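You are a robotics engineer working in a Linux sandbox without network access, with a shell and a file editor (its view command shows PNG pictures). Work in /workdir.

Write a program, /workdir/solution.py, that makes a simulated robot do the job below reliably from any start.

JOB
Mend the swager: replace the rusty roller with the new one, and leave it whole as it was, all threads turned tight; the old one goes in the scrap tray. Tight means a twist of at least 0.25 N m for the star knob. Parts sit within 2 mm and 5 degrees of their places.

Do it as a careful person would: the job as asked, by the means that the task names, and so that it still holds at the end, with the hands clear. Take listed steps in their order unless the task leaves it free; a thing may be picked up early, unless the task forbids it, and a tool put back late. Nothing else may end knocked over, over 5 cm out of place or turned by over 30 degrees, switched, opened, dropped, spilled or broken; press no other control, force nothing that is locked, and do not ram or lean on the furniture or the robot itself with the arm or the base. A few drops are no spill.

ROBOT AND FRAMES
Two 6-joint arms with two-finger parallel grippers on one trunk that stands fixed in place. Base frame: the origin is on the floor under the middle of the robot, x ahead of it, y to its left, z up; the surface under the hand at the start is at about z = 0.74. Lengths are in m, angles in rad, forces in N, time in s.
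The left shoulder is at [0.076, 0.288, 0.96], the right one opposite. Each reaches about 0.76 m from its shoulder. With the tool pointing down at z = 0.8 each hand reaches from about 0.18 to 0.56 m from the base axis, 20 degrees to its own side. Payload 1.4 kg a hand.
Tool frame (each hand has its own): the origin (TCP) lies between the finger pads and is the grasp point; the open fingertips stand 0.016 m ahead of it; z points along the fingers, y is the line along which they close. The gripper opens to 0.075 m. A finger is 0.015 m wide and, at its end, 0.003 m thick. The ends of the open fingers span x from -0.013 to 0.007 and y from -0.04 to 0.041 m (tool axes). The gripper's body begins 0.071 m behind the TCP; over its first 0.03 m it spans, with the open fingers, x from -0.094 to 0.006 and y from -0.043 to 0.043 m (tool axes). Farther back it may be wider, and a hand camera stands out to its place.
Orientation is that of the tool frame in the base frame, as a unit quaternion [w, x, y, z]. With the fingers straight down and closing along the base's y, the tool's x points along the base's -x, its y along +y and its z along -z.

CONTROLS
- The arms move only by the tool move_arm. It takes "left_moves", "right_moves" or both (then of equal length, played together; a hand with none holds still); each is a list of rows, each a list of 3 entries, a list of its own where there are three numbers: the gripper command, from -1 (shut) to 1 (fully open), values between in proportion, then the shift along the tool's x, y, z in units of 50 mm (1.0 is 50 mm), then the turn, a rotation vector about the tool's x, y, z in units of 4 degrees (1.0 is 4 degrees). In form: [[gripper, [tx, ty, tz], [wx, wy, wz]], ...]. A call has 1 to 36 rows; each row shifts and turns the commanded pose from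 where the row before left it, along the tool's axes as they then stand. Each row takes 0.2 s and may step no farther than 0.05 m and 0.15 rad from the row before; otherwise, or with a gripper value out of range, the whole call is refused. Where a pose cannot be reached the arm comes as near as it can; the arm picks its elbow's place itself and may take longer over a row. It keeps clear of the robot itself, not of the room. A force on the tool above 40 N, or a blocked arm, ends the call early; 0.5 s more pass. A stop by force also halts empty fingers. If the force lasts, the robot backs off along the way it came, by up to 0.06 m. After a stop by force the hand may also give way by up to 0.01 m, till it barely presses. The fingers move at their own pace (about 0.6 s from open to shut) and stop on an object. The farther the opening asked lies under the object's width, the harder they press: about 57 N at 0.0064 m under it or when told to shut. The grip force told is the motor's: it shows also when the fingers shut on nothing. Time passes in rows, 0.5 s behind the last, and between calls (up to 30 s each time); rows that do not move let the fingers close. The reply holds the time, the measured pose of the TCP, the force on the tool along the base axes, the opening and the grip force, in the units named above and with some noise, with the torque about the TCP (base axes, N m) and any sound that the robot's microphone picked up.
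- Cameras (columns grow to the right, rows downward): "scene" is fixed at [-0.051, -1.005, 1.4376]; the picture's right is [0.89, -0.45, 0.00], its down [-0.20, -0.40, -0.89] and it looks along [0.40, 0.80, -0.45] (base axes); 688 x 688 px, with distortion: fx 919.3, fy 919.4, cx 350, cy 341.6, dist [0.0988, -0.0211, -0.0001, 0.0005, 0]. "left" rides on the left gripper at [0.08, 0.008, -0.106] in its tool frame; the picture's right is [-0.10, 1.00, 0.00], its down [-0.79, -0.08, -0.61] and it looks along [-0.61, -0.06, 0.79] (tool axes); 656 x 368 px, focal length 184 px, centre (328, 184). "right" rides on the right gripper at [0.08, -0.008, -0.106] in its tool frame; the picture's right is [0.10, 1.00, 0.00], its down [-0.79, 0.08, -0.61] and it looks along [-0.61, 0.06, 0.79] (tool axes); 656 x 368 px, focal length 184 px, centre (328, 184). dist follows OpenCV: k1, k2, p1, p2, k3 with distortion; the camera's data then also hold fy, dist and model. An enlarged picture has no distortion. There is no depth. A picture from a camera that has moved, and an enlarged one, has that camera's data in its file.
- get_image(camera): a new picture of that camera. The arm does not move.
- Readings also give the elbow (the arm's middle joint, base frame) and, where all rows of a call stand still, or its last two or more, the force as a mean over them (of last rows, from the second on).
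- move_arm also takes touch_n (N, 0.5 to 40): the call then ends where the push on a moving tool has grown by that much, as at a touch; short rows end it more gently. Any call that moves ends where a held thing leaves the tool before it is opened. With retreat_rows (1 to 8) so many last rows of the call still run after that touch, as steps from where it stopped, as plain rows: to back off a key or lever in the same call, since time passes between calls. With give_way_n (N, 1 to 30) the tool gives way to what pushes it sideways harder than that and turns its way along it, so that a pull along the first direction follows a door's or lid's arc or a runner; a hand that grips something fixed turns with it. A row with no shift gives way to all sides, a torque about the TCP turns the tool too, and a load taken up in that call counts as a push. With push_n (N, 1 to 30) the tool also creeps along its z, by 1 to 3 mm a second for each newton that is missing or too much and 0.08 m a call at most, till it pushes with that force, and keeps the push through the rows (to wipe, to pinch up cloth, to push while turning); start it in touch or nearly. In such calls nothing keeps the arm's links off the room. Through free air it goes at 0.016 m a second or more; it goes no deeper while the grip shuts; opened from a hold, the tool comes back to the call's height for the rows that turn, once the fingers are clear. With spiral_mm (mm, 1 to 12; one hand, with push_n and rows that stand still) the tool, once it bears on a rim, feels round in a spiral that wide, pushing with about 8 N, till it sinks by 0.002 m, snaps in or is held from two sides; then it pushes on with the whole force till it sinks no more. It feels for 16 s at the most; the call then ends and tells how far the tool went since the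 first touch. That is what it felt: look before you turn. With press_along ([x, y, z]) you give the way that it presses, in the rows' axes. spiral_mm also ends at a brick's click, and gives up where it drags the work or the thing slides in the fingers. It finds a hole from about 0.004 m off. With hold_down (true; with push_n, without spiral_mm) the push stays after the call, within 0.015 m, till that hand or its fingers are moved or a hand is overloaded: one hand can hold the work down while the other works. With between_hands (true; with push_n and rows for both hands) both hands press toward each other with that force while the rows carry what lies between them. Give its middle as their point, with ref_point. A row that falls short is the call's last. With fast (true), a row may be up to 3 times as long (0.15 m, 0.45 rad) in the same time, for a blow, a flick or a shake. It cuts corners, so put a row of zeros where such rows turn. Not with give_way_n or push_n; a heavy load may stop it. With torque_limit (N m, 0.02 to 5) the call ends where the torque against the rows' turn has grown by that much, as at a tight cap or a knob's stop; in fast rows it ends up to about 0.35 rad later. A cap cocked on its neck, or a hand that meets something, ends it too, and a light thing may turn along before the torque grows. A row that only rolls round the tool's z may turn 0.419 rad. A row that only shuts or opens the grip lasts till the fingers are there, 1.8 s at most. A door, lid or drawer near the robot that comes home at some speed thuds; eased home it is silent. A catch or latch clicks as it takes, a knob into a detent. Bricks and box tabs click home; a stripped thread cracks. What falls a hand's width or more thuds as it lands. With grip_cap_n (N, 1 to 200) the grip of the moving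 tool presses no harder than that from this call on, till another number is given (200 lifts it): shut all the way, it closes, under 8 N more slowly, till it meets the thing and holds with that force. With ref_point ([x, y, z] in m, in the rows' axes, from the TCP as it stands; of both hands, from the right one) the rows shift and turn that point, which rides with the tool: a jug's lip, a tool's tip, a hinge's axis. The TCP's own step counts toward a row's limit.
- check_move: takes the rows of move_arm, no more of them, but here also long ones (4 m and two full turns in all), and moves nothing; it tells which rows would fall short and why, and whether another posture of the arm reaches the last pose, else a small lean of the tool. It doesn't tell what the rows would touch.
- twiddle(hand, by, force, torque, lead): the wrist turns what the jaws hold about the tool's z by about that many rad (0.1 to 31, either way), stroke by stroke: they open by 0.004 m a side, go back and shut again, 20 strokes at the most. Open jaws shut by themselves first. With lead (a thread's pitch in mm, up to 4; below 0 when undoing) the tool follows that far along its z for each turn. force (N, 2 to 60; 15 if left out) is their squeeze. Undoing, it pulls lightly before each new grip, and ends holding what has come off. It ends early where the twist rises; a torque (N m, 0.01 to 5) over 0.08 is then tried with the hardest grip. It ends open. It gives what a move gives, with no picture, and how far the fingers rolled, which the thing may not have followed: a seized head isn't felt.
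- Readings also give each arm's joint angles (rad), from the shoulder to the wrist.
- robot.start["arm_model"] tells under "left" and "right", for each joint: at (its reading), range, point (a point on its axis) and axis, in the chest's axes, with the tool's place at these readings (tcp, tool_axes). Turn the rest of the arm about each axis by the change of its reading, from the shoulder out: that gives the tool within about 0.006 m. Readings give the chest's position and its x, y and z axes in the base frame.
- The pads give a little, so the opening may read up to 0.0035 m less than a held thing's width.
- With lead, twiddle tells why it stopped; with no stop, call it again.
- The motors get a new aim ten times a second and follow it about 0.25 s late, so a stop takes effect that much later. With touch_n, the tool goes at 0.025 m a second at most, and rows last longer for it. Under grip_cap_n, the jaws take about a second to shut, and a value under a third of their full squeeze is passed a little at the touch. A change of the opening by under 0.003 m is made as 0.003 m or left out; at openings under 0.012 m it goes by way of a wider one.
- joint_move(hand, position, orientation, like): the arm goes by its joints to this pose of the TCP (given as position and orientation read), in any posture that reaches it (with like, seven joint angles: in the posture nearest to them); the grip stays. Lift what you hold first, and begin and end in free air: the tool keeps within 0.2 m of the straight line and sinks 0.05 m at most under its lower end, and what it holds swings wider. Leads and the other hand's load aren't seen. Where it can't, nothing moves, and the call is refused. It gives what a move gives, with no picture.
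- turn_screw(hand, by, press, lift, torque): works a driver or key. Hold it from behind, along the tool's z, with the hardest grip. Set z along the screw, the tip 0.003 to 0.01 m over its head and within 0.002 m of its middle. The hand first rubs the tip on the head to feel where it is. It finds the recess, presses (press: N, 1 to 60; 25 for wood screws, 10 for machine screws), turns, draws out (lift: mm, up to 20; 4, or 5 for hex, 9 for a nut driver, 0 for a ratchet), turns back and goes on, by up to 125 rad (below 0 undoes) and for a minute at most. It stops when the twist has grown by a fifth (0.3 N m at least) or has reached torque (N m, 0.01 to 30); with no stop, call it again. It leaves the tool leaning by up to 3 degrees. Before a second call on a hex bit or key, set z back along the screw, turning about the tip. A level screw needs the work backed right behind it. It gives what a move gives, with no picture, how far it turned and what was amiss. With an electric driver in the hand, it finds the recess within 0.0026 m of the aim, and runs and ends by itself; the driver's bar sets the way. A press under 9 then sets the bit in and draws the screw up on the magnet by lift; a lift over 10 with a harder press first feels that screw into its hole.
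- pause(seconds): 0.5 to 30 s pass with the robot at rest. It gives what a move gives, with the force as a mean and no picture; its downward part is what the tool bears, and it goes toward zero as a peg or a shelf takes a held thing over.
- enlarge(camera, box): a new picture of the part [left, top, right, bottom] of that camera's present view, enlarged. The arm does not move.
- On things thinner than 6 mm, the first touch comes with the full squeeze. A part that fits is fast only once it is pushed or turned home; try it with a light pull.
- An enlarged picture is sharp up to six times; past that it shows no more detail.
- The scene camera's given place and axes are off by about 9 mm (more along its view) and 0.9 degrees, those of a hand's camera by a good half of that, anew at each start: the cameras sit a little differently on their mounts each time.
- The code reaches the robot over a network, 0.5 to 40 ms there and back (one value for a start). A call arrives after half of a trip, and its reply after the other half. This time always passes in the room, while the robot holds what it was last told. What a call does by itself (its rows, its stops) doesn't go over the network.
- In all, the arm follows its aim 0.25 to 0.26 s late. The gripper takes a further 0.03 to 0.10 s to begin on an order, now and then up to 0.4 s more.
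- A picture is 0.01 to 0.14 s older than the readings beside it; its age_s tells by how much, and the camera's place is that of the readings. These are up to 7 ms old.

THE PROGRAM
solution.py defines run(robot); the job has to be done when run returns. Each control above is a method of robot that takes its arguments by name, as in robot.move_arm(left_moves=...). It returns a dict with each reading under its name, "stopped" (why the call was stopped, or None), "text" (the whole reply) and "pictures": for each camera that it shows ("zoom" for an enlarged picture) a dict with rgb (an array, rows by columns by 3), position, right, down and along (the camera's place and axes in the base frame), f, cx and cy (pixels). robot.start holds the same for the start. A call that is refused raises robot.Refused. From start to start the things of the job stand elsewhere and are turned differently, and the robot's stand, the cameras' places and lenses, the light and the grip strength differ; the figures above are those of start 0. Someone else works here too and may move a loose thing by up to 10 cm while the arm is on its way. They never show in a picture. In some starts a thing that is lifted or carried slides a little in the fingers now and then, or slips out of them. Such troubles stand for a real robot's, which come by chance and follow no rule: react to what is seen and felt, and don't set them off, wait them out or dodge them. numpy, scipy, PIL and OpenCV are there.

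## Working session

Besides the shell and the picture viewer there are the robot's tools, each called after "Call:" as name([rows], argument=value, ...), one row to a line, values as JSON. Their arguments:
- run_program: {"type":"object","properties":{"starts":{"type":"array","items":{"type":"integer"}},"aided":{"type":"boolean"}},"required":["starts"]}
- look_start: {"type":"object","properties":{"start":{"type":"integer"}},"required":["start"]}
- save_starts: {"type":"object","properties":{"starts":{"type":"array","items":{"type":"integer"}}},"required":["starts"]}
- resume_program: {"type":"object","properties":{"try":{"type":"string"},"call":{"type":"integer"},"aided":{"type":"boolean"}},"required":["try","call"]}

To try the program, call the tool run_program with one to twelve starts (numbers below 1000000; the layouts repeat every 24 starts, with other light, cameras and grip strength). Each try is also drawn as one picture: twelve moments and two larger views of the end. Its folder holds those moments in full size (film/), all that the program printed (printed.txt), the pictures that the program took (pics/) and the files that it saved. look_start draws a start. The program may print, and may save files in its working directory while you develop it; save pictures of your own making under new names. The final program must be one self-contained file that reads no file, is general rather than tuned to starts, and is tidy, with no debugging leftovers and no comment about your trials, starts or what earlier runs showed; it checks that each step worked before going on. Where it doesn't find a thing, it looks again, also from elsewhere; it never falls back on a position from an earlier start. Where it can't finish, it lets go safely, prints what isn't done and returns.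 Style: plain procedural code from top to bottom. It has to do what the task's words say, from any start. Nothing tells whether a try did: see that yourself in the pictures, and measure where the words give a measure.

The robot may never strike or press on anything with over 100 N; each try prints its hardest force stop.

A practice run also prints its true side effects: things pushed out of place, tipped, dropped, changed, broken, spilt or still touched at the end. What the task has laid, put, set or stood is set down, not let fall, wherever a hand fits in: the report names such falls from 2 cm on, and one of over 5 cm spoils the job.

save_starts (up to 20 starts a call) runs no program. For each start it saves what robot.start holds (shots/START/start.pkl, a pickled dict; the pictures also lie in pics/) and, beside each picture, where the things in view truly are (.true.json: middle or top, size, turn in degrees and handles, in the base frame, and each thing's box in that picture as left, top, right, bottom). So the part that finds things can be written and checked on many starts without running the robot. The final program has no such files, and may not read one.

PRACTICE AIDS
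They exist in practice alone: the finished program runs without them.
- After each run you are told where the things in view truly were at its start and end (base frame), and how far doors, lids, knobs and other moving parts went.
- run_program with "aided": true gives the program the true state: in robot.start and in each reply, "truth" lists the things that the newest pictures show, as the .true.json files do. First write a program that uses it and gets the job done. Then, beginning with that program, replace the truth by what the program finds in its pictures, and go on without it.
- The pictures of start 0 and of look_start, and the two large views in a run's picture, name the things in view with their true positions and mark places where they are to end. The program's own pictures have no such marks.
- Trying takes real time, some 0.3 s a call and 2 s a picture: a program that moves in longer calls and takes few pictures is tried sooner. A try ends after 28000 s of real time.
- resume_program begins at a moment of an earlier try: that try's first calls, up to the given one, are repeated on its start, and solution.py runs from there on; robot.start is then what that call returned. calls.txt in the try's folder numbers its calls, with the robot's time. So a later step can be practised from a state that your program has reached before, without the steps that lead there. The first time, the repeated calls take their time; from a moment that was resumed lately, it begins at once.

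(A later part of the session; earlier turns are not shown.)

```bash
cd /workdir && cat src/10_head.py src/20_shapes.py src/30_arm.py
```

```text
"""Mend the swager: strip it down to the rusty roller, swap the roller, build it up again.

The hand cameras measure everything by fitting the outlines of known shapes to their pictures.
All places are kept in the swager's frame: origin on the bench under the middle post, x away
from the robot, y to the left, z up. Poses are 4 x 4 matrices; lengths are in metres, except
in the descriptions of shapes, which are in millimetres.
"""
import cv2
import numpy as np
from numpy.linalg import inv as inverse, norm
from scipy.spatial import ConvexHull

BENCH_HEIGHT = 0.74
POST_SPACING = 0.078
JOINTS = [0, 1, 3, 4, 5, 6]
FULL_OPENING = 0.075
FINGERTIP = np.array([-0.001, 0.0, 0.016])

arms = {}        # side: all that is known of that arm
things = {}      # name: pose, of each thing that is neither held nor lost
lost = {}        # name: the pose where it was last thought to be
seats = {}       # name: the pose in which the part belongs on the swager
mounted = set()  # the parts that are on their posts
done = set()     # the closing steps that are done


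class Trouble(Exception):
    """A step that did not work."""


class Astray(Trouble):
    """A thing, named by the first argument, is not where it was thought to be."""


# ---------------------------------------------------------------- poses

def turn(vector):
    return cv2.Rodrigues(np.array(vector, float))[0]


def pose(place=(0, 0, 0), axes=np.eye(3)):
    result = np.eye(4)
    result[:3, :3], result[:3, 3] = axes, place
    return result


def twist(six):
    return pose(six[:3], turn(six[3:]))


def yawed(place, yaw):
    return pose(place, turn([0, 0, yaw]))


def apply(a, points):
    return np.asarray(points) @ a[:3, :3].T + a[:3, 3]


def gap(a, b):
    """The shift and the rotation vector that lead from pose a to pose b."""
    return np.r_[b[:3, 3] - a[:3, 3], cv2.Rodrigues(b[:3, :3] @ a[:3, :3].T)[0].ravel()]


def moved(a, six):
    return pose(a[:3, 3] + six[:3], turn(six[3:]) @ a[:3, :3])


def raised(a, height):
    return pose(a[:3, 3] + [0, 0, height], a[:3, :3])


def at_height(a, height):
    return raised(a, height - a[2, 3])


def apart(a, b):
    return norm(a[:2, 3] - b[:2, 3])


def heading(vector):
    return np.arctan2(vector[1], vector[0])


def wrapped(angle, period=2 * np.pi):
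    return (angle + period / 2) % period - period / 2


def squared_up(axes):
    u, _, v = np.linalg.svd(axes)
    return u @ v


# ---------------------------------------------------------------- shapes

# Ranges of log(red / green), log(green / blue) and brightness, all relative to the bare bench.
COLOURS = {
    "bench": [(-0.07, 0.06), (-0.08, 0.06), (0.27, 1.5)],
    "steel": [(-0.15, 0.15), (-0.2, 0.2), (0.5, 9.0)],
    "white": [(-0.04, 0.14), (-0.04, 0.18), (0.55, 9.0)],
    "bright white": [(0.02, 0.12), (0.02, 0.14), (1.3, 9.0)],
    "dark": [(-0.3, 0.25), (-0.3, 0.3), (-1.0, 0.72)],
    "black": [(-0.3, 0.25), (-0.3, 0.3), (0.0, 0.45)],
    "blue": [(-0.9, -0.1), (-0.8, -0.14), (0.24, 9.0)],
    "yellow": [(-0.05, 0.45), (0.4, 4.0), (0.25, 9.0)],
    "orange": [(0.4, 1.1), (0.35, 4.0), (0.2, 9.0)],
    "rust": [(0.18, 0.95), (0.05, 0.4), (0.18, 9.0)],
    "red": [(0.18, 3.0), (-0.25, 0.25), (0.2, 9.0)],
    "deep red": [(0.6, 3.0), (-0.25, 0.3), (0.2, 9.0)],
}
HUES = list(COLOURS)
RANGES = np.array(list(COLOURS.values()), np.float32)


def solid(corners, colour):
    """The convex hull of some corners, with what is needed to draw its outline."""
    corners = np.array(corners, float) / 1000
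    hull = ConvexHull(corners)
    face, k = np.divmod(np.arange(hull.simplices.size), 3)
    other = hull.neighbors[face, k]
    bend = (hull.equations[face, :3] * hull.equations[other, :3]).sum(1)
    keep = (face < other) & (bend < 0.99999)
    face, k, other = face[keep], k[keep], other[keep]
    middle = corners.mean(0)
    return {"corners": corners, "colour": HUES.index(colour), "middle": middle,
            "radius": norm(corners - middle, axis=1).max(),
            "edges": np.c_[hull.simplices[face, (k + 1) % 3], hull.simplices[face, (k + 2) % 3]],
            "sides": hull.equations[np.c_[face, other]],
            "planes": np.unique(hull.equations.round(7), axis=0)}


def lathe(profile, y=0):
    angles = np.arange(48) * np.pi / 24
    return [(r * np.cos(a), y + r * np.sin(a), z) for r, z in profile for a in angles]


def drum(radius, low, high, bevel=0.0, y=0):
    return lathe([(radius - bevel, low), (radius, low + bevel),
                  (radius, high - bevel), (radius - bevel, high)], y)


def mirrored(corners):
    return [(i * x, j * y, z) for x, y, z in corners for i in (1, -1) for j in (1, -1)]


def box(xs, ys, zs):
    return [(x, y, z) for x in xs for y in ys for z in zs]


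def roller_shape(colour):
    return [solid(drum(25.95, 0, 24, 1.0), colour), solid(drum(13.5, -0.05, 24.05), "steel")]


def knob_shape():
    lobes = np.array(mirrored([(x, y - bevel, z) for z, bevel in ((14.5, 0), (25.5, 0), (28.5, 2.7))
                               for x, y in ((0.3, 23.8), (2.5, 23.4), (9.7, 16.8))]))
    return [solid(lobes @ turn([0, 0, np.pi / 2 + k * np.pi / 3]).T, "red") for k in range(3)] + [
        solid(drum(11.8, 0, 14.5), "steel")]


def finger_shape(sign):
    tip = box((3.5, -6.6), (0, 1.8), [16]) + box([6.3], (0, 1.8), [12.8])
    knee = box([6.3], (0, 6.3), [-13.4]) + box([-18], (0, 5), [4])
    root = [(6.3, 2.5, -42), (6.6, 17.8, -42), (-58.5, 2.5, -42), (-58.5, 12, -42)]
    heel = box((6.5, -85), (3, 22), [-70])
    return [solid(np.array(corners) * [1, sign, 1], "black")
            for corners in (tip + knee, knee + root, root + heel)]


def base_shape():
    plate = mirrored([(55.7, 40.3, 9.5), (29.7, 111.8, 9.5), (55.7, 40.3, 28.6), (29.7, 111.8, 28.6),
                      (54.5, 40.1, 8.3), (28.8, 110.6, 8.3), (54.5, 40.1, 29.8), (28.8, 110.6, 29.8)])
    shape = [solid(plate, "blue"), solid(box((-56.8, -50), (-32, 32), (12, 27.3)), "white"),
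             solid(mirrored([(29, 137, 0), (29, 137, 6)]), "steel"),
             solid(drum(10, 30, 97), "steel"), solid(drum(4.9, 90, 122), "steel")]
    return shape + [solid(lathe([(6, 30), (6, 107), (3.8, 112)], y), "steel") for y in (78, -78)]


def tray_shape():
    rim = np.array(mirrored([(x - inset, y - inset, z) for x, y in ((85, 62), (82.7, 67.7), (77, 70))
                             for z, inset in ((0, 3), (3, 0), (25, 0))]))
    walls = [rim[sign * rim[:, axis] > edge] for axis, edge in ((0, 79), (1, 64)) for sign in (1, -1)]
    floor = box((-80, 80), (-65, 65), (0, 4))
    labels = [solid(box((-42, 42), (69 * sign, 70.6 * sign), (-0.3, 21)), "steel") for sign in (1, -1)]
    return [solid(corners, "red") for corners in [floor] + walls] + labels


SHAPES = {
    "base": base_shape(),
    "black roller": roller_shape("black"),
    "rusty roller": roller_shape("rust"),
    "new roller": roller_shape("yellow"),
    "disc": [solid(drum(50.4, 0.5, 25.5), "white"), solid(drum(55.9, 25.4, 28.6), "white"),
             solid(drum(20, 28, 43), "white")],
    "spacer": [solid(drum(15.9, 0, 14, 0.4), "dark")],
    "collar": [solid(drum(11.85, 0, 33), "orange")],
    "far collar": [solid(drum(11.85, 0, 33), "orange")],
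    "bar": [solid(mirrored([(95.95, 15.9, 0.2), (95.95, 15.9, 9.9)]), "yellow")],
    "knob": knob_shape(),
    "tray": tray_shape(),
    "finger+": finger_shape(1),
    "finger-": finger_shape(-1),
    "palm": [solid(box((10, -94), (-55, 55), (-68, -100)), "steel")],
}
GRIPPER = ("finger+", "finger-", "palm")


def part(grip, width, top, edge, weight, period=0.0):
    return {"grip": np.array(grip) / 1000, "width": width / 1000, "top": top / 1000, "edge": edge / 1000,
            "weight": weight, "period": period}


# For each part: where the fingertips go and how wide it is there; the height of its post and of
# the edge where the fit gets close; its weight in N; the turn that maps it onto itself, if not round.
PARTS = {
    "knob": part((0, 0, 12), 41, 123, 123, 0.8, np.pi / 3),
    "bar": part((-14, 0, 3), 31.8, 123, 123, 2.2, np.pi),
    "collar": part((0, 0, 14), 23.7, 112, 112, 1.0),
    "spacer": part((0, 0, 5), 31.6, 123, 97, 0.5),
    "disc": part((0, 0, 32.5), 40, 123, 97, 3.0),
    "rusty roller": part((0, 0, 7), 52, 112, 112, 4.0),
    "new roller": part((0, 0, 7), 52, 112, 112, 4.0),
}
STACK = ["disc", "spacer", "collar", "bar", "knob"]
PITCH = 0.0015
THREAD_START = 0.117
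TIGHTENING_TORQUE = 0.52

# ---------------------------------------------------------------- the arms

# An arm's errors: the pose of the robot's base (6), joint offsets (6), each joint's give under
# the hand's weight (6), and a remainder (6) that holds only near the posture last seen.
ERROR_SPREAD = np.array([0.05, 0.05, 0.004, 0.002, 0.002, 0.05] + [0.035] * 6
                        + [0.001, 0.04, 0.04, 0.1, 0.1, 0.001] + [0.001] * 3 + [0.003] * 3)
JOINT_STIFFNESS = np.array([70, 70, 70, 12, 12, 12])


def camera_pose(picture):
    return pose(picture["position"], squared_up(np.c_[picture["right"], picture["down"], picture["along"]]))


def read_pose(reply, side):
    w, *v = reply[side + "_orientation"]
    axes = turn(np.array(v) / norm(v) * 2 * np.arctan2(norm(v), w))
    return pose(reply[side + "_position"], axes)


def new_arm(robot, side):
    model, chest = robot.start["arm_model"][side], np.array(robot.start["chest position"])
    axes = np.array(model["axis"])[JOINTS]
    picture = robot.start["pictures"][side]
    mount = inverse(read_pose(robot.start, side)) @ camera_pose(picture)
    arm = {"robot": robot, "side": side, "sign": 1 if side == "left" else -1,
           "zero": np.array(model["at"])[JOINTS], "range": np.array(model["range"])[JOINTS],
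           "points": np.array(model["point"])[JOINTS] + chest,
           "axes": axes / norm(axes, axis=1)[:, None],
           "tool": pose(model["tcp"] + chest, squared_up(np.array(model["tool_axes"]).T)),
           "lens": {"f": picture["f"], "centre": np.array([picture["cx"], picture["cy"]]),
                    "size": np.array(picture["rgb"].shape[1::-1])},
           "mount": mount,
           "errors": np.zeros(24), "doubt": np.diag(ERROR_SPREAD ** 2), "seen at": None,
           "opening": FULL_OPENING, "held": None, "grasp": None, "lead": np.zeros(6)}
    arm["errors"][2] = -BENCH_HEIGHT
    take_readings(arm, robot.start)
    arm["aim"] = arm["joints"]
    return arm


def chain(arm, joints):
    """The tool's pose in the robot's frame at these joint angles, and its Jacobian."""
    rotation, shift, points, axes = np.eye(3), np.zeros(3), [], []
    for point, axis, angle in zip(arm["points"], arm["axes"], joints - arm["zero"]):
        points.append(rotation @ point + shift)
        axes.append(rotation @ axis)
        rotation = rotation @ turn(axis * angle)
        shift = points[-1] - rotation @ point
    tool = pose(shift, rotation) @ arm["tool"]
    return tool, np.hstack([np.cross(axes, tool[:3, 3] - points), axes]).T


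def weight_levers(arm, joints):
    tool, jacobian = chain(arm, joints)
    return jacobian[2] + np.cross(jacobian[3:].T, tool[:3, :3] @ [-0.04, 0, -0.1])[:, 2]


def robot_frame(arm):
    return twist(arm["errors"][:6])


def true_chain(arm, joints):
    """The tool's true pose in the swager's frame at these joint readings, and its Jacobian."""
    errors, base = arm["errors"], robot_frame(arm)
    tool, jacobian = chain(arm, joints + errors[6:12] + errors[12:18] * weight_levers(arm, joints))
    return moved(base @ tool, errors[18:]), np.kron(np.eye(2), base[:3, :3]) @ jacobian


def joints_for(arm, target, seed, model=true_chain, steps=20):
    """The joint readings at which the tool has this pose; None if there are none."""
    joints = np.array(seed, float)
    for _ in range(steps):
        tool, jacobian = model(arm, joints)
        miss = gap(tool, target)
        if np.abs(miss).max() < 2e-5:
            return joints
        step = np.linalg.solve(jacobian.T @ jacobian + 1e-6 * np.eye(6), jacobian.T @ miss)
        joints = np.clip(joints + step / max(1, np.abs(step).max() / 0.4), *arm["range"].T)
    return None


def take_readings(arm, reply):
    side = arm["side"]
    joints = np.array(reply[side + "_joint angles"])[JOINTS]
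    finer = joints_for(arm, read_pose(reply, side), joints, chain)
    arm["joints"] = joints if finer is None else finer
    arm["width"] = reply[side + "_width"]
    arm["force"] = np.array(reply[side + "_ft_force"])
    arm["torque"] = np.array(reply[side + "_ft_torque"])


def tool_pose(arm):
    return true_chain(arm, arm["joints"])[0]


def held_pose(arm):
    return tool_pose(arm) @ arm["grasp"]


def learn_errors(arm, tool, weight):
    """Kalman update of the arm's errors from a measured tool pose with this information matrix."""
    joints = arm["joints"]
    if arm["seen at"] is not None:
        kept = np.exp(-0.2 - norm(joints - arm["seen at"]) / 0.6)
        fade = np.r_[np.ones(18), np.full(6, kept)]
        arm["errors"] = arm["errors"] * fade
        arm["doubt"] = arm["doubt"] * np.outer(fade, fade) + np.diag((1 - fade ** 2) * ERROR_SPREAD ** 2)
    before, firmness = arm["errors"].copy(), inverse(arm["doubt"])
    for _ in range(4):
        expected, jacobian = true_chain(arm, joints)
        by_base = np.eye(6)
        by_base[:3, 3:] = np.cross(np.eye(3), expected[:3, 3] - arm["errors"][:3]).T
        slope = np.hstack([by_base, jacobian, jacobian * weight_levers(arm, joints), np.eye(6)])
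        total = firmness + slope.T @ weight @ slope
        pull = slope.T @ weight @ gap(expected, tool) + firmness @ (before - arm["errors"])
        arm["errors"] = arm["errors"] + np.linalg.solve(total, pull)
    arm["doubt"], arm["seen at"] = inverse(total), joints


def hand_pose(tip, yaw, tilt):
    """The tool's pose with the fingertips at tip, leaning forward by tilt along the heading yaw."""
    axes = turn([0, 0, yaw]) @ turn([0, -tilt, 0]) @ np.diag([-1.0, 1.0, -1.0])
    return pose(tip - axes @ FINGERTIP, axes)


def hand_angles(tool):
    """The fingertips' place, the yaw and the tilt of a tool pose."""
    return apply(tool, FINGERTIP), heading(tool[:3, 1]) - np.pi / 2, np.arctan2(-tool[2, 0], -tool[2, 2])


def bearing(arm, place):
    """The heading from the arm's shoulder to a place."""
    return heading(place - apply(robot_frame(arm), arm["points"][0]))


def still(arm, count=1):
    return [[2 * arm["opening"] / FULL_OPENING - 1, [0, 0, 0], [0, 0, 0]]] * count


def send(arm, rows, **options):
    """Plays rows; returns why they were stopped, if they were."""
    for first in range(0, len(rows), 36):
        reply = arm["robot"].move_arm(**{arm["side"] + "_moves": rows[first:first + 36]}, **options)
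        take_readings(arm, reply)
        if reply["stopped"]:
            arm["aim"], arm["lead"] = arm["joints"], np.zeros(6)
        name = arm["held"]
        if name and (arm["width"] < 0.7 * PARTS[name]["width"] or "left the tool" in (reply["stopped"] or "")):
            things[name], arm["held"] = held_pose(arm), None
            raise Astray(name, "slipped out of the fingers")
        if reply["stopped"]:
            return reply["stopped"]
    return None


def follow(arm, path, **options):
    """Leads the aim through true poses. In contact the tool stays behind its aim and presses.

    The soft joints sag under a held part, so their command leads the aim by that much.
    """
    rows, joints, lead = [], arm["aim"], arm["lead"]
    weight = PARTS[arm["held"]]["weight"] if arm["held"] else 0
    for target in path:
        following = joints_for(arm, target, joints)
        if following is None:
            if target is path[-1]:
                raise Trouble("a pose is out of reach")
            continue
        start = joints + lead
        joints, lead = following, weight * chain(arm, following)[1][2] / JOINT_STIFFNESS
        whole = gap(chain(arm, start)[0], chain(arm, joints + lead)[0])
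        count = int(max(norm(whole[:3]) / 0.045, norm(whole[3:]) / 0.145)) + 1
        tools = [chain(arm, between)[0] for between in np.linspace(start, joints + lead, count + 1)]
        for before, after in zip(tools, tools[1:]):
            step = gap(np.eye(4), inverse(before) @ after)
            rows.append([still(arm)[0][0], (step[:3] / 0.05).tolist(), (step[3:] / np.radians(4)).tolist()])
    arm["aim"], arm["lead"] = joints, lead
    return send(arm, rows + still(arm), **options)


def aimed_pose(arm):
    return true_chain(arm, arm["aim"])[0]


def line(start, end, stride):
    """Evenly spaced poses that take the fingertips along a straight line."""
    tip = pose(FINGERTIP)
    change = gap(start @ tip, end @ tip)
    count = int(max(norm(change[:3]) / stride, norm(change[3:]) / 0.11)) + 1
    return [moved(start @ tip, change * (k + 1) / count) @ inverse(tip) for k in range(count)]


def go(arm, target, stride=0.02, **options):
    return follow(arm, line(aimed_pose(arm), target, stride), **options)


def rise(arm, height):
    go(arm, raised(tool_pose(arm), height), 0.01)


def sink(arm, depth):
    """Lowers the aim by a depth; returns how far the tool follows."""
    before = tool_pose(arm)[2, 3]
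    go(arm, raised(aimed_pose(arm), -depth), 0.005)
    return before - tool_pose(arm)[2, 3]


def settle(arm, target, tolerance, tries=4):
    """Corrects the soft joints' lag until the tool stands at the target; tells if it came close.

    If it did, the tool is in free air, and what the command now has beyond the aim is kept.
    """
    for gain in [1.0, 1.0] + [0.7] * (tries - 2) + [0.0]:
        miss = gap(tool_pose(arm) @ pose(FINGERTIP), target @ pose(FINGERTIP))
        distance = norm(miss * [1, 1, 0.6, 0.05, 0.05, 0.05])
        if distance < tolerance or not gain:
            break
        go(arm, moved(aimed_pose(arm), gain * gap(tool_pose(arm), target)))
    if distance < 0.004:
        arm["aim"] = arm["joints"]
    return distance < 0.004


def set_fingers(arm, opening):
    arm["opening"] = float(np.clip(opening, 0, FULL_OPENING))
    send(arm, still(arm, 1))
```

```bash
cd /workdir && cat src/35_plan.py src/40_vision.py
```

```text
# ---------------------------------------------------------------- planning

CELL = 0.0025
MAP_ORIGIN = np.array([-0.7, -0.9])
MAP_SIZE = np.array([480, 720])
STAND = np.array(box((-0.3, 0.172), (-0.44, 0.44), [0.86]))
TILTS = np.arange(0.2, 0.95, 0.1)
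STROKE = 2 * np.pi / 3


def corners_of(name, place):
    return apply(place, np.vstack([piece["corners"] for piece in SHAPES[name]]))


def fill(shape, step):
    """Points all over and throughout a shape."""
    points = []
    for piece in shape:
        low, high = piece["corners"].min(0), piece["corners"].max(0)
        grid = np.array(box(*[np.linspace(a, b, int((b - a) / step) + 2) for a, b in zip(low, high)]))
        inside = (grid @ piece["planes"][:, :3].T + piece["planes"][:, 3] < 1e-6).all(1)
        points += [grid[inside], piece["corners"]]
    return np.vstack(points)


FILLED = {name: fill(shape, 0.007) for name, shape in SHAPES.items()}
HAND_BODY = fill([solid(box((12, -98), (-60, 60), (-67, -100)), "black"),
                  solid(box((0, 80), (-16, 16), (-110, -140)), "black"),
                  solid(box((72, 116), (-30, 30), (-100, -145)), "black")], 0.01)


def hand_points(opening):
    apart = np.array([0, opening / 2, 0])
    return np.vstack([FILLED["finger+"] + apart, FILLED["finger-"] - apart, HAND_BODY])


def cells(points):
    return np.clip(((points[:, :2] - MAP_ORIGIN) / CELL).astype(np.int32), 0, MAP_SIZE - 1)


def height_map(margin, without=None):
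    """The height of whatever stands at each spot of the bench or within the margin of it."""
    blocks = [apply(place, piece["corners"]) for name, place in things.items() if name != without
              for piece in SHAPES[name]]
    blocks.append(apply(robot_frame(arms["left"]), STAND))
    heights = np.zeros(MAP_SIZE[::-1], np.float32)
    for corners in sorted(blocks, key=lambda corners: corners[:, 2].max()):
        cv2.fillConvexPoly(heights, cv2.convexHull(cells(corners)), float(corners[:, 2].max()))
    width = 2 * int(margin / CELL) + 1
    return cv2.dilate(heights, cv2.getStructuringElement(cv2.MORPH_ELLIPSE, (width, width)))


def headroom(heights, points):
    """How far the lowest of these points stays above what lies under it."""
    columns, rows = cells(points).T
    return (points[:, 2] - heights[rows, columns]).min()


def strain(arm, tool):
    """How awkward a pose is for the arm: a nearly stretched elbow trembles. Infinite if out of reach."""
    target = inverse(robot_frame(arm)) @ tool
    swing = heading(target[:3, 3] - arm["points"][0])
    roll = wrapped(hand_angles(target)[1] - swing)
    seed = [-swing, 0.5, 1.4, 0.9, np.pi / 2, roll]
    joints = joints_for(arm, target, seed, chain, 8) if abs(roll) < 1.85 else None
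    if joints is None or joints[2] < 0.6 or np.abs(joints - arm["range"].T).min() < 0.1:
        return np.inf
    return 4 * max(0, 1.2 - joints[2]) ** 2 + max(0, joints[2] - 2.2) ** 2 + 0.12 * roll ** 2


def grasp_at(name, tilt):
    """A part's pose in the tool's frame when it is held with this tilt of the hand."""
    return inverse(hand_pose(PARTS[name]["grip"] + [0, 0, 0.004 * np.sin(tilt)], 0, tilt))


def opening_for(name):
    return PARTS[name]["width"] + 0.016


def headings(name, place):
    """The headings from which a part at this place looks the same."""
    period = PARTS[name]["period"] or np.pi / 12
    return wrapped(heading(place[:, 0]) + np.arange(0, 2 * np.pi - 0.01, period))


def on_post(place):
    x, y, z = place[:3, 3]
    return z > 0.03 and abs(y) < 0.1 and np.hypot(x, wrapped(y, POST_SPACING)) < 0.005


def clear_height(name, place):
    """How far a part has to rise from a place to come free."""
    return max(PARTS[name]["top"] - place[2, 3], 0) + 0.01 if on_post(place) else 0.02


def best_pose(arm, name, grasp, place, maps):
    """The cost and the tool pose of the easiest way to hold a part at a place with this grasp."""
    points, best = hand_points(opening_for(name)), (np.inf, None)
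    for yaw in headings(name, place):
        tool = yawed(place[:3, 3], yaw) @ inverse(grasp)
        if abs(wrapped(yaw - bearing(arm, place[:3, 3]))) > 1.8:
            continue
        hand = np.maximum(apply(tool, points), [-1, -1, 0])
        touching = [headroom(heights, hand) < -0.001 for heights in maps]
        if not touching[0]:
            cost = 0.5 * touching[1] + 0.25 * touching[2] + strain(arm, raised(tool, clear_height(name, place)))
            if cost < best[0] and strain(arm, tool) < np.inf:
                best = cost, tool
    if name == "knob" and on_post(place):
        ends = [yawed([0, 0, 0.125], bearing(arm, np.zeros(3)) + way * STROKE / 2) for way in (1, -1)]
        return best[0] + sum(strain(arm, end @ inverse(grasp)) for end in ends), best[1]
    return best


def maps_for(name):
    return [height_map(margin, name) for margin in (0.003, 0.008, 0.016)]


def plan(name, source, goal=None):
    """The cost, arm and tool pose of the easiest way to take a part so that it can go to a goal."""
    maps, best = maps_for(name), (np.inf, None, None)
    for tilt in sorted(TILTS, key=lambda tilt: abs(tilt - 0.4)):
        for side in arms:
            grasp, cost = grasp_at(name, tilt), 3 * (tilt - 0.35) ** 2 + 0.3 * (side == "right")
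            if cost < best[0]:
                taking, tool = best_pose(arms[side], name, grasp, source, maps)
                cost += taking
            if cost < best[0] and goal is not None:
                cost += best_pose(arms[side], name, grasp, goal, maps)[0]
            if cost < best[0]:
                best = cost, arms[side], tool
    return best


def parking_places(arm, name, goal):
    """Free places on the bench in front of the leaflet.

    The rollers only change hands and go near their goal; other parts leave that room free.
    """
    free = cv2.distanceTransform((height_map(0, name) == 0).astype(np.uint8), cv2.DIST_L2, 5) * CELL
    rated = []
    for spot in np.array(box(np.arange(-0.2, 0.021, 0.02), np.arange(-0.48, 0.481, 0.02), [0])):
        sideways = abs(spot[1] - robot_frame(arm)[1, 3])
        for offset in (0, -0.5, 0.5, -1, 1, -1.5, 1.5) if name == "bar" else (0,):
            place = yawed(spot, bearing(arm, spot) + offset)
            points = apply(place, FILLED[name][::3])
            columns, rows = cells(points).T
            room = free[rows, columns].min()
            if room > 0.026 and -0.225 < points[:, 0].min() and points[:, 0].max() < 0.06 and (
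                    np.abs(points[:, 1]).max() < 0.5 and sideways < 0.47):
                rating = norm(spot - goal[:3, 3]) if "roller" in name else -sideways
                rated.append((rating + 3 * max(0, 0.04 - room) + 0.02 * abs(offset), len(rated), place))
    return [place for _, _, place in sorted(rated)]


def parking_pose(arm, name, grasp, goal):
    """A tool pose that stands a part on the bench where it can be fetched for its goal."""
    maps, places = maps_for(name), parking_places(arm, name, goal)
    for limit in (0.25, 1.5):
        for place in places:
            cost, tool = best_pose(arm, name, grasp, place, maps)
            if cost < limit and plan(name, tool @ grasp, goal)[1]:
                return tool
    raise Trouble("there is no room on the bench for the " + name)


def travel(arm, target):
    """Takes the hand to a pose in free air, arching over whatever stands in the way."""
    arm["aim"] = arm["joints"]
    start = aimed_pose(arm)
    ends = np.array([np.r_[tip, wrapped(yaw), tilt] for tip, yaw, tilt in map(hand_angles, (start, target))])
    count = int(max(norm(ends[1, :3] - ends[0, :3]) / 0.03, np.abs(ends[1, 3:] - ends[0, 3:]).max() / 0.12)) + 2
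    path = [hand_pose(stage[:3], *stage[3:]) for stage in np.linspace(*ends, count)]
    points = hand_points(arm["width"])
    if arm["held"]:
        points = np.vstack([points, apply(arm["grasp"], FILLED[arm["held"]])])
    heights = np.maximum(height_map(0.015), 0.03)
    lifts = np.array([max(0.012 - headroom(heights, apply(tool, points)), 0) for tool in path])
    lifts = np.minimum(np.maximum.accumulate(lifts), np.maximum.accumulate(lifts[::-1])[::-1])
    lifts = np.maximum(lifts, np.maximum(np.r_[lifts[1:], 0], np.r_[0, lifts[:-1]]))
    path = [raised(tool, lift) for tool, lift in zip(path, lifts)]
    if follow(arm, line(start, path[0], 0.02) + path[1:] + line(path[-1], target, 0.015)):
        raise Trouble("the %s hand met something on its way" % arm["side"])


# ---------------------------------------------------------------- seeing

def project(view, points):
    return points[..., :2] / points[..., 2:] * view["f"] + view["centre"]


def rays(view, pixels):
    return np.c_[(pixels - view["centre"]) / view["f"], np.ones(len(pixels))]


def solids_in(view):
    return [(name, piece, place) for name, place in view["poses"].items() for piece in SHAPES[name]]


def cast(solids, directions):
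    """For each ray from the camera: the depth and the index (or -1) of the first solid it meets."""
    depth, first = np.full(len(directions), np.inf), np.full(len(directions), -1)
    lengths = (directions ** 2).sum(1)
    for index, (_, piece, place) in enumerate(solids):
        middle = apply(place, piece["middle"])
        near = np.nonzero(middle @ middle - (directions @ middle) ** 2 / lengths < piece["radius"] ** 2)[0]
        normals = piece["planes"][:, :3] @ place[:3, :3].T
        slant = directions[near] @ normals.T + 1e-12
        crossing = (normals @ place[:3, 3] - piece["planes"][:, 3]) / slant
        enter = np.where(slant < 0, crossing, -np.inf).max(1)
        hit = (enter < np.where(slant > 0, crossing, np.inf).min(1)) & (enter > 0) & (enter < depth[near])
        depth[near[hit]], first[near[hit]] = enter[hit], index
    return depth, first


def sketch(view, step):
    """A coarse drawing of the expected view: its pixels, and the name and colour seen at each."""
    height, width = view["rgb"].shape[:2]
    pixels = np.dstack(np.meshgrid(np.arange(step // 2, width, step), np.arange(step // 2, height, step)))
    solids = solids_in(view)
    first = cast(solids, rays(view, pixels.reshape(-1, 2)))[1].reshape(pixels.shape[:2])
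    return (pixels, np.array([name for name, _, _ in solids] + [""])[first],
            np.array([piece["colour"] for _, piece, _ in solids] + [0])[first])


def on_level(view, pixels, height):
    """Where the rays through these pixels meet a level plane."""
    directions = rays(view, pixels) @ view["eye"][:3, :3].T
    reach = (height - view["eye"][2, 3]) / np.minimum(directions[:, 2], -1e-3)
    return view["eye"][:3, 3] + directions * reach[:, None]


def likeness(features, colour):
    """How well pixels fit a colour, from 0 to 1."""
    inside = np.minimum(features - RANGES[colour, :, 0], RANGES[colour, :, 1] - features)
    return np.clip(inside / 0.1 + 0.5, 0, 1).min(-1)


def balance(view):
    """Expresses the picture's colours relative to the bare bench in it."""
    smooth = cv2.GaussianBlur(view["rgb"].astype(np.float32), (0, 0), 0.8)
    pixels, names, _ = sketch(view, 8)
    samples = smooth[pixels[..., 1], pixels[..., 0]].reshape(-1, 3)
    grey = (np.ptp(samples, axis=1) < 0.25 * samples.max(1)) & (samples.max(1) > 30)
    near = norm(on_level(view, pixels.reshape(-1, 2), 0) - view["eye"][:3, 3], axis=1) < 0.45
    bench = grey & near & (names.ravel() == "")
    usable = next((samples[chosen] for chosen in (bench, grey) if chosen.sum() > 40), samples[:, [1, 1, 1]])
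    view["smooth"] = smooth / np.maximum(np.median(usable, axis=0), 1)
    red, green, blue = cv2.split(view["smooth"] + np.float32(0.04))
    view["features"] = np.dstack([np.log(red / green), np.log(green / blue),
                                  np.maximum(red, np.maximum(green, blue))])


def expect(view, arm):
    """Fills in where the camera should see each thing."""
    tool = inverse(arm["mount"])
    view["eye"] = tool_pose(arm) @ arm["mount"]
    view["poses"] = {name: inverse(view["eye"]) @ place for name, place in things.items()}
    view["poses"].update({"finger+": tool @ pose([0, arm["width"] / 2, 0]), "palm": tool,
                          "finger-": tool @ pose([0, -arm["width"] / 2, 0])})
    if arm["held"]:
        view["poses"][arm["held"]] = tool @ arm["grasp"]


def photograph(arm, points=None, margin=12):
    """A picture from the hand's camera, enlarged to take in the given points."""
    size = arm["lens"]["size"]
    if points is None:
        picture = arm["robot"].get_image(camera=arm["side"])["pictures"][arm["side"]]
    else:
        ahead = apply(inverse(tool_pose(arm) @ arm["mount"]), points)
        ahead[:, 2] = np.maximum(ahead[:, 2], 0.02)
        pixels = project(arm["lens"], ahead)
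        low, high = np.clip(pixels.min(0) - margin, 0, size), np.clip(pixels.max(0) + margin, 0, size)
        span = size * np.clip(((high - low) / size).max(), 0.2, 0.99)
        corner = np.clip((low + high - span) / 2, 0, size - span)
        frame = [int(value) for value in np.r_[corner, corner + span]]
        picture = arm["robot"].enlarge(camera=arm["side"], box=frame)["pictures"]["zoom"]
    view = {"rgb": picture["rgb"], "f": picture["f"], "centre": np.array([picture["cx"], picture["cy"]]) - 0.5}
    expect(view, arm)
    balance(view)
    return view


def outline(view, names):
    """Points along the visible outlines of these things, with outward normals and colours."""
    solids, size, found = solids_in(view), np.array(view["rgb"].shape[1::-1]), [np.zeros((0, 6))]
    for index, (name, piece, place) in enumerate(solids):
        if name not in names or HUES[piece["colour"]] == "steel":
            continue
        facing = piece["sides"] @ inverse(place)[:, 3] > 0
        ends = apply(place, piece["corners"])[piece["edges"][facing[:, 0] != facing[:, 1]]]
        ends = ends[(ends[:, :, 2] > 0.02).all(1)]
        lengths = norm(project(view, ends[:, 1]) - project(view, ends[:, 0]), axis=1)
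        along = np.arange(2, lengths.sum(), 4.0)
        edge = np.searchsorted(np.cumsum(lengths), along)
        share = ((np.cumsum(lengths)[edge] - along) / lengths[edge])[:, None]
        first, second = ends[edge, 0], ends[edge, 1]
        share = share * second[:, 2:] / (share * second[:, 2:] + (1 - share) * first[:, 2:])
        across = np.cross(first, second)
        across *= -np.sign(across @ apply(place, piece["middle"]))[:, None]
        normals = across[:, :2] / norm(across[:, :2], axis=1)[:, None]
        found.append(np.c_[share * first + (1 - share) * second, normals, np.full(len(edge), index)])
    found = np.vstack(found)
    pixels = project(view, found[:, :3])
    found = found[((pixels > 4) & (pixels < size - 5)).all(1)]
    pixels, normals, index = project(view, found[:, :3]), found[:, 3:5], found[:, 5].astype(int)
    colours = np.array([piece["colour"] for _, piece, _ in solids] + [0])
    inner = cast(solids, rays(view, pixels - 0.4 * normals))[1]
    depth, outer = cast(solids, rays(view, pixels + 2.0 * normals))
    seen = (inner == index) & (depth > found[:, 2] - 0.004) & (colours[inner] != colours[outer])
    return {"points": found[seen, :3], "pixels": pixels[seen], "normals": normals[seen],
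            "names": np.array([name for name, _, _ in solids])[index[seen]],
            "inner": colours[inner[seen]], "outer": colours[outer[seen]]}


def find_edges(view, marks, reach):
    """For each outline point: the offset along its normal to the likeliest edge, and a rating.

    A glossy thing turns grey toward its outline, so its colour also counts a little way in.
    """
    steps = np.arange(-reach - 9, reach + 4)
    spots = (marks["pixels"][:, None] + steps[:, None] * marks["normals"][:, None]).astype(np.float32)
    profile = cv2.remap(view["smooth"], spots, None, cv2.INTER_CUBIC, borderMode=cv2.BORDER_REPLICATE)
    features = cv2.remap(view["features"], spots, None, cv2.INTER_NEAREST, borderMode=cv2.BORDER_REPLICATE)
    inner, outer = (likeness(features, marks[side][:, None]) for side in ("inner", "outer"))
    at = np.arange(2 * reach + 1) + 9
    before, here, after = (norm(profile[:, at + k + 1] - profile[:, at + k - 1], axis=2) for k in (-1, 0, 1))
    within = np.maximum(0.5 * (inner[:, at - 3] + inner[:, at - 2]), 0.25 * (inner[:, at - 9] + inner[:, at - 6]))
    beyond = (inner[:, at + 2] + inner[:, at + 3]) / 2
    backdrop = (outer[:, at + 2] + outer[:, at + 3]) / 2
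    change = within - beyond * (1 - 0.7 * backdrop)
    rating = ((here >= before) & (here > after)) * np.clip(change, 0, 1) * (0.5 + 0.5 * backdrop)
    rating = rating * here / (here + 0.12)
    best = (rating * np.exp(-(steps[at] / reach) ** 2)).argmax(1)
    before, here, after, rating = (values[np.arange(len(best)), best] for values in (before, here, after, rating))
    fraction = 0.5 * (before - after) / np.minimum(before - 2 * here + after, -1e-6)
    return steps[at][best] + np.clip(fraction, -0.5, 0.5), rating


def fit(view, groups, reaches=(10, 6, 4, 3, 2)):
    """Moves things in the view until their outlines lie on the picture's edges.

    Each group is (names, spread): its things move together, in the axes of the first of them,
    by about the spread (three shifts and three turns). Returns, for each point of the outlines,
    whether it was found and how it moves with the first group; and the information gained on
    that group's pose.
    """
    names = {name for members, _ in groups for name in members}
    prior = 1 / np.concatenate([spread for _, spread in groups]) ** 2
    total = np.zeros(len(prior))
    for reach in reaches:
        marks = outline(view, names)
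        if len(marks["points"]) < 8:
            return np.zeros(1, bool), np.zeros((1, 6)), np.zeros((6, 6))
        offsets, rating = find_edges(view, marks, reach)
        points, normals = marks["points"], marks["normals"]
        push = view["f"] / points[:, 2:] * np.c_[normals, -(normals * points[:, :2]).sum(1) / points[:, 2]]
        slope = []
        for members, _ in groups:
            frame = view["poses"][members[0]]
            both = np.c_[push @ frame[:3, :3], np.cross(points - frame[:3, 3], push) @ frame[:3, :3]]
            slope.append(both * np.isin(marks["names"], members)[:, None])
        slope, step = np.hstack(slope), np.zeros(len(prior))
        for width in (0.6, 0.4, 0.25, 0.25, 0.25):
            weight = rating / (1 + ((offsets - slope @ step) / (width * reach)) ** 2)
            firmness = slope.T @ (slope * weight[:, None]) + np.diag(prior)
            step = np.linalg.solve(firmness, slope.T @ (weight * offsets) - prior * total)
        total += step
        for (members, _), six in zip(groups, step.reshape(-1, 6)):
            frame = view["poses"][members[0]]
            change = frame @ twist(six) @ inverse(frame)
            view["poses"].update({name: change @ view["poses"][name] for name in members})
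    found = (rating > 0.1) & (np.abs(offsets - slope @ step) < 1.3)
    return found, slope[:, :6], inverse(inverse(firmness)[:6, :6]) - np.diag(prior[:6])


def slide_onto(view, names, span):
    """Shifts these things across the view, by up to span pixels, to where their colours are."""
    step = 6
    pixels, seen, colours = sketch(view, step)
    features, border, match = view["features"][pixels[..., 1], pixels[..., 0]], span // step + 1, 0
    for colour in np.unique(colours[np.isin(seen, names)]):
        if HUES[colour] not in ("steel", "white"):
            wanted = np.isin(seen, names) & (colours == colour)
            hue = HUES.index("black") if HUES[colour] == "dark" else colour
            picture = (likeness(features, hue) - 0.3) * (wanted | (colours != colour))
            picture = np.pad(picture, border).astype(np.float32)
            match = match + cv2.matchTemplate(picture, wanted.astype(np.float32), cv2.TM_CCORR)
    if np.ndim(match):
        shift = (np.array(np.unravel_index(match.argmax(), match.shape))[::-1] - border) * step
        depth = np.mean([apply(view["poses"][name], SHAPES[name][0]["middle"])[2] for name in names])
        change = pose(np.r_[shift * depth / view["f"], 0])
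        view["poses"].update({name: change @ view["poses"][name] for name in names})


def spread(across, up, tip, spin):
    """A spread for fit, from millimetres and degrees."""
    return np.r_[np.array([across, across, up]) / 1000, np.radians([tip, tip, spin])] + 1e-6


def patches(view, colour, smallest, unexplained=None):
    """The pixels of each patch of a colour, the largest first."""
    mask = likeness(view["features"], HUES.index(colour)) > 0.5
    if unexplained is not None:
        mask &= unexplained
    mask = cv2.morphologyEx(mask.astype(np.uint8), cv2.MORPH_OPEN, np.ones((2, 2), np.uint8))
    _, labels, stats, _ = cv2.connectedComponentsWithStats(cv2.dilate(mask, np.ones((5, 5), np.uint8)))
    found = [np.argwhere((labels == k) & (mask > 0))[:, ::-1]
             for k in 1 + np.argsort(-stats[1:, cv2.CC_STAT_AREA])[:8]]
    return [pixels for pixels in found if len(pixels) >= smallest]


def long_axis(points):
    return heading(np.linalg.eigh(np.cov(points[:, :2].T))[1][:, 1])
```

```bash
cd /workdir && cat src/50_survey.py
```

```text
# ---------------------------------------------------------------- getting the bearings

# Hand poses (x, y, z, yaw, tilt) that overlook the bench; the first is where an idle hand waits.
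LOOKOUTS = [(0.27, 0.40, 1.0, 0.0, 0.1), (0.30, 0.14, 1.0, -0.35, 0.3), (0.44, 0.30, 1.0, -0.6, 0.3),
            (0.44, 0.08, 0.99, -0.3, 0.5)]
COLOUR_OF = {name: HUES[shape[0]["colour"]] for name, shape in SHAPES.items()}
TELLTALE = dict(COLOUR_OF, knob="deep red", tray="deep red", spacer="black", disc="bright white")


def assembly(side):
    """Where the swager's parts sit when the rusty roller is on this side (+1 or -1)."""
    y = side * POST_SPACING
    return {"black roller": pose([0, -y, 0.040]), "far collar": pose([0, -y, 0.064]),
            "rusty roller": pose([0, y, 0.040]), "collar": pose([0, y, 0.064]),
            "disc": pose([0, 0, 0.040]), "spacer": pose([0, 0, 0.083]),
            "bar": yawed([0, 0, 0.0978], np.pi / 2), "knob": pose([0, 0, 0.1078])}


def robot_pose(arm, x, y, z, yaw, tilt):
    """A hand pose given in the robot's frame, mirrored for the right arm."""
    return robot_frame(arm) @ hand_pose(np.array([x, arm["sign"] * y, z]), arm["sign"] * yaw, tilt)


def calibrate_camera(arm):
    """Finds the camera's place on the hand from its view of the fingers."""
    for x, y in ((0.27, 0.30), (0.28, 0.38), (0.27, 0.22)):
        go(arm, robot_pose(arm, x, y, 0.92, 0.1, -0.1), 0.04)
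        view = photograph(arm, apply(tool_pose(arm), [[0, -0.06, -0.02], [0, 0.06, -0.02], [0, 0, 0.03]]), 20)
        slide_onto(view, GRIPPER[:2], 70)
        tips = [((name,), np.array([1e-6, 2e-4, 1e-6, 1e-6, 1e-6, 1e-6])) for name in GRIPPER[:2]]
        view["poses"]["palm"] = view["poses"]["finger+"] @ pose([0, -arm["width"] / 2, 0])
        found = fit(view, [(GRIPPER[::-1], spread(8, 8, 0.25, 0.25))] + tips, (24, 16, 10, 6, 4, 3, 2))[0]
        if found.mean() > 0.62:
            arm["mount"] = inverse(view["poses"]["palm"])
            return
    raise Trouble("the %s camera does not see its fingers" % arm["side"])


def sight_swager(arm, view, rough=False):
    """Measures the hand's true pose against the swager and corrects the arm's errors."""
    fixed = ["base"] + sorted(mounted - {"knob"})
    groups = [(fixed, spread(30, 30, 6, 6) if rough else spread(4, 4, 1.5, 1.5))]
    groups += [([name], spread(0.4, 0.15, 0.1, 0.3)) for name in fixed[1:]]
    if rough:
        slide_onto(view, ["base"] + list(mounted), 60)
    found, _, firmness = fit(view, groups, (20, 14, 10, 6, 4, 3, 2) if rough else (10, 6, 4, 3, 2))
    if found.mean() < 0.55 or len(found) < 40:
        expect(view, arm)
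        return not rough and sight_swager(arm, view, True)
    tool = inverse(view["poses"]["base"]) @ inverse(arm["mount"])
    lever = -np.eye(6)
    lever[:3, 3:] = np.cross(np.eye(3), tool[:3, 3]).T
    blur = np.diag(spread(0.15, 0.15, 0.05, 0.05) ** 2)
    weight = 0.3 * lever.T @ firmness @ lever
    learn_errors(arm, tool, np.linalg.solve(np.eye(6) + weight @ blur, weight))
    expect(view, arm)
    return True


def sight(arm):
    if not sight_swager(arm, photograph(arm, swager_corners())):
        raise Trouble("the swager is not to be made out")


def swager_corners():
    return np.array(mirrored([(0.056, 0.04, 0.01), (0.03, 0.112, 0.01), (0.016, 0.096, 0.11), (0.02, 0.02, 0.135)]))


def find_swager(arm):
    """Finds the swager by its blue base and yellow bar, and ties the arm to the swager's frame."""
    for y, yaw in ((0.14, -0.35), (0.05, -0.6), (0.25, 0.0)):
        go(arm, robot_pose(arm, 0.29, y, 1.0, yaw, 0.3), 0.04)
        known = dict(things)
        things.clear()
        view = photograph(arm)
        things.update(known)
        blue = [on_level(view, pixels, 0.025).mean(0) for pixels in patches(view, "blue", 150)]
        for pixels in patches(view, "yellow", 150):
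            bar = on_level(view, pixels, 0.105)
            yaw = wrapped(long_axis(bar) - np.pi / 2, np.pi)
            along = bar[:, :2] @ [-np.sin(yaw), np.cos(yaw)]
            middle = np.median(bar, axis=0) + np.array([-np.sin(yaw), np.cos(yaw), 0]) * (
                np.percentile(along, [1, 99]).mean() - np.median(along))
            if np.ptp(along) < 0.13 or not any(norm((middle - b)[:2]) < 0.09 for b in blue):
                continue
            before = arm["errors"].copy()
            arm["errors"][:6] = gap(np.eye(4), inverse(yawed(middle * [1, 1, 0], yaw)) @ twist(before[:6]))
            close = photograph(arm, swager_corners(), 25)
            if sight_swager(arm, close, True):
                return close
            arm["errors"] = before
    raise Trouble("the swager was not found")


def coverage(view, name, colour):
    """The share of a thing's expected pixels that have this colour, and their number."""
    pixels, names, colours = sketch(view, 4)
    chosen = pixels[(names == name) & (colours != HUES.index("steel"))]
    fitting = likeness(view["features"][chosen[:, 1], chosen[:, 0]], HUES.index(colour))
    return fitting.sum() / max(len(chosen), 1), len(chosen)


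def rest(arm):
    home = robot_pose(arm, *LOOKOUTS[0])
    if norm(gap(aimed_pose(arm), home)) > 0.05:
        travel(arm, home)


def give_room(arm):
    rest(arms["right" if arm["side"] == "left" else "left"])


def measure(view, name, leeway, starts):
    """Fits one thing to the view from several starts and keeps the best; rates it from 0 to 1.

    The rating is the share of the outline that was found. For things with straight sides, it is
    cut where the missing part is what would pin them in one direction, as the bar's ends do.
    """
    best = (0.0, view["poses"][name])
    for start in starts:
        view["poses"][name] = start
        found, slope, _ = fit(view, [([name], leeway)], (28, 20, 14, 10, 6, 4, 3, 2))
        rating = found.mean() * (len(found) >= 35)
        if rating and name in ("bar", "tray"):
            across = slope[:, :2]
            pinned = inverse(across.T @ across + 1e-3 * np.eye(2)) @ across[found].T @ across[found]
            rating = min(rating, 1.6 * np.linalg.eigvals(pinned).real.min())
        if rating > best[0] + 0.03:
            best = rating, view["poses"][name]
        if best[0] > 0.8:
            break
    view["poses"][name] = best[1]
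    return best[0]


def variants(view, name, expected, doubt):
    """Poses to start a fit from: as expected, turned, and slid on the level to where its colour is."""
    eye, middle = view["eye"], SHAPES[name][0]["middle"]
    for yaw in {"knob": (0, 0.35, -0.35), "tray": (0, 0.3, -0.3, 0.6, -0.6, 1, -1, 1.57)}.get(name, (0,)):
        place = expected @ yawed([0, 0, 0], yaw)
        yield inverse(eye) @ place
        view["poses"][name] = inverse(eye) @ place
        slide_onto(view, [name], int((0.02 + doubt) * view["f"] / max(view["poses"][name][2, 3], 0.05)))
        centre = apply(place, middle)
        shift = on_level(view, project(view, apply(view["poses"][name], [middle])), centre[2])[0] - centre
        yield inverse(eye) @ pose(shift) @ place


def recognise(view, name, doubt):
    """The place of a thing that stands upright near where the view expects it; None if it doesn't."""
    expected = view["eye"] @ view["poses"][name]
    if expected[2, 3] < 0.025:
        expected = at_height(expected, 0.002)
    leeway = spread(1000 * doubt, 1.5 + 200 * doubt, 0.5 + 40 * doubt, 15 * (name in ("knob", "tray", "bar")))
    rating = measure(view, name, leeway, variants(view, name, expected, doubt))
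    rating *= 0.6 + 0.4 * coverage(view, name, COLOUR_OF[name])[0]
    seen = view["eye"] @ view["poses"][name]
    if rating < 0.53 or abs(seen[2, 3] - expected[2, 3]) > 0.01 + 0.4 * doubt:
        return None
    return yawed(seen[:3, 3], heading(seen[:, 0]))


def look_at(arm, name, guess, doubt=0.01):
    """Looks closely at where a thing should be standing; notes its place if it is there."""
    before, things[name] = things.get(name), guess
    seen = recognise(photograph(arm, corners_of(name, guess), 12 + 1200 * doubt), name, doubt)
    things[name] = before if seen is None else seen
    if things[name] is None:
        del things[name]
    return seen is not None


def guesses(view, name):
    """Places on the bench where patches of a thing's colour lie that nothing else accounts for."""
    if "drawn" not in view:
        view["drawn"] = sketch(view, 2)[1]
    alike = [other for other in view["poses"] if other != name and (
        TELLTALE[other] == TELLTALE[name] or other in mounted or other in GRIPPER)]
    known = cv2.resize(np.isin(view["drawn"], alike).astype(np.uint8), view["rgb"].shape[1::-1])
    size = np.ptp(corners_of(name, np.eye(4)), axis=0)
    found = []
    for pixels in patches(view, TELLTALE[name], 20, cv2.dilate(known, np.ones((7, 7), np.uint8)) == 0):
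        points = on_level(view, pixels, size[2] / 2)
        (x, y), sides, angle = cv2.minAreaRect(points[:, :2].astype(np.float32))
        yaw = np.radians(angle + 90 * (sides[1] > sides[0]))
        if -0.26 < x < 0.3 and abs(y) < 0.65 and 0.4 * size[0] < max(sides) < 1.5 * size[0] + 3 * size[2]:
            found.append((abs(np.log(max(sides) / size[0])), len(found), yawed([x, y, 0], yaw)))
    return [place for _, _, place in sorted(found)[:3]]


def scrapped():
    """Whether the rusty roller lies inside the tray."""
    known = {**lost, **things}
    if "rusty roller" not in known:
        return False
    return (np.abs((inverse(known["tray"]) @ known["rusty roller"])[:3, 3]) < (0.065, 0.05, 0.03)).all()


def review(arm):
    """Notes the new places of loose things near the hand that have been moved; tells if there are any."""
    view, changed = photograph(arm), False
    for name in ("new roller", *STACK) + (() if scrapped() else ("tray", "rusty roller")):
        if name in things and things[name][2, 3] < 0.025:
            before = things[name]
            places = [guess for guess in guesses(view, name)
                      if 0.03 < apart(guess, before) < 0.14 and apart(guess, tool_pose(arm)) < 0.22]
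            if any(look_at(arm, name, guess, 0.025) for guess in places):
                changed = changed or apart(things[name], before) > 0.02
    return changed


def found_on_post(arm, name):
    """Looks whether a part that was lost near its post has stayed on it or dropped back onto it."""
    if name not in seats or apart(lost[name], seats[name]) > 0.04:
        return False
    if not sight_swager(arm, photograph(arm, swager_corners())):
        return False
    seat = seats[name]
    for height in (seat[2, 3], THREAD_START if name == "knob" else PARTS[name]["edge"]):
        if look_at(arm, name, at_height(seat, height), 0.005):
            highest = THREAD_START if name == "knob" else seat[2, 3]
            if apart(things[name], seat) < 0.004 and things[name][2, 3] < highest + 0.0035:
                mounted.add(name)
                things[name] = things[name] if name == "knob" else seat
            return True
    return False


def search(name):
    """Looks for a lost thing, from where the hands are and then from one lookout after another."""
    last = lost[name]
    for lookout in [None] + LOOKOUTS:
        for arm in sorted(arms.values(), key=lambda arm: apart(tool_pose(arm), last)):
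            if lookout:
                give_room(arm)
                travel(arm, robot_pose(arm, *lookout))
            places = sorted(guesses(photograph(arm), name), key=lambda guess: apart(guess, last))
            if found_on_post(arm, name) or any(look_at(arm, name, guess, 0.025) for guess in places):
                del lost[name]
                return
    raise Trouble("the %s was not found" % name)


def get_bearings():
    """Calibrates both hands, finds the swager and sees on which side its rusty roller is."""
    mounted.update(assembly(1))
    things.update(assembly(1), base=np.eye(4))
    for arm in arms.values():
        tool = tool_pose(arm)
        go(arm, at_height(tool, max(tool[2, 3], 0.19)), 0.04)
        calibrate_camera(arm)
    rust = {1: 0.0, -1: 0.0}
    for arm in (arms["right"], arms["left"]):
        view = find_swager(arm)
        rust[1] += np.prod(coverage(view, "rusty roller", "rust"))
        rust[-1] += np.prod(coverage(view, "black roller", "rust"))
        go(arm, robot_pose(arm, *LOOKOUTS[0]), 0.04)
    side = max(rust, key=rust.get)
    seats.update(assembly(side))
    things.update(seats)
    seats["new roller"] = seats["rusty roller"]
    lost.update({"tray": pose([0, -side, 0]), "new roller": pose([0, side, 0])})
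```

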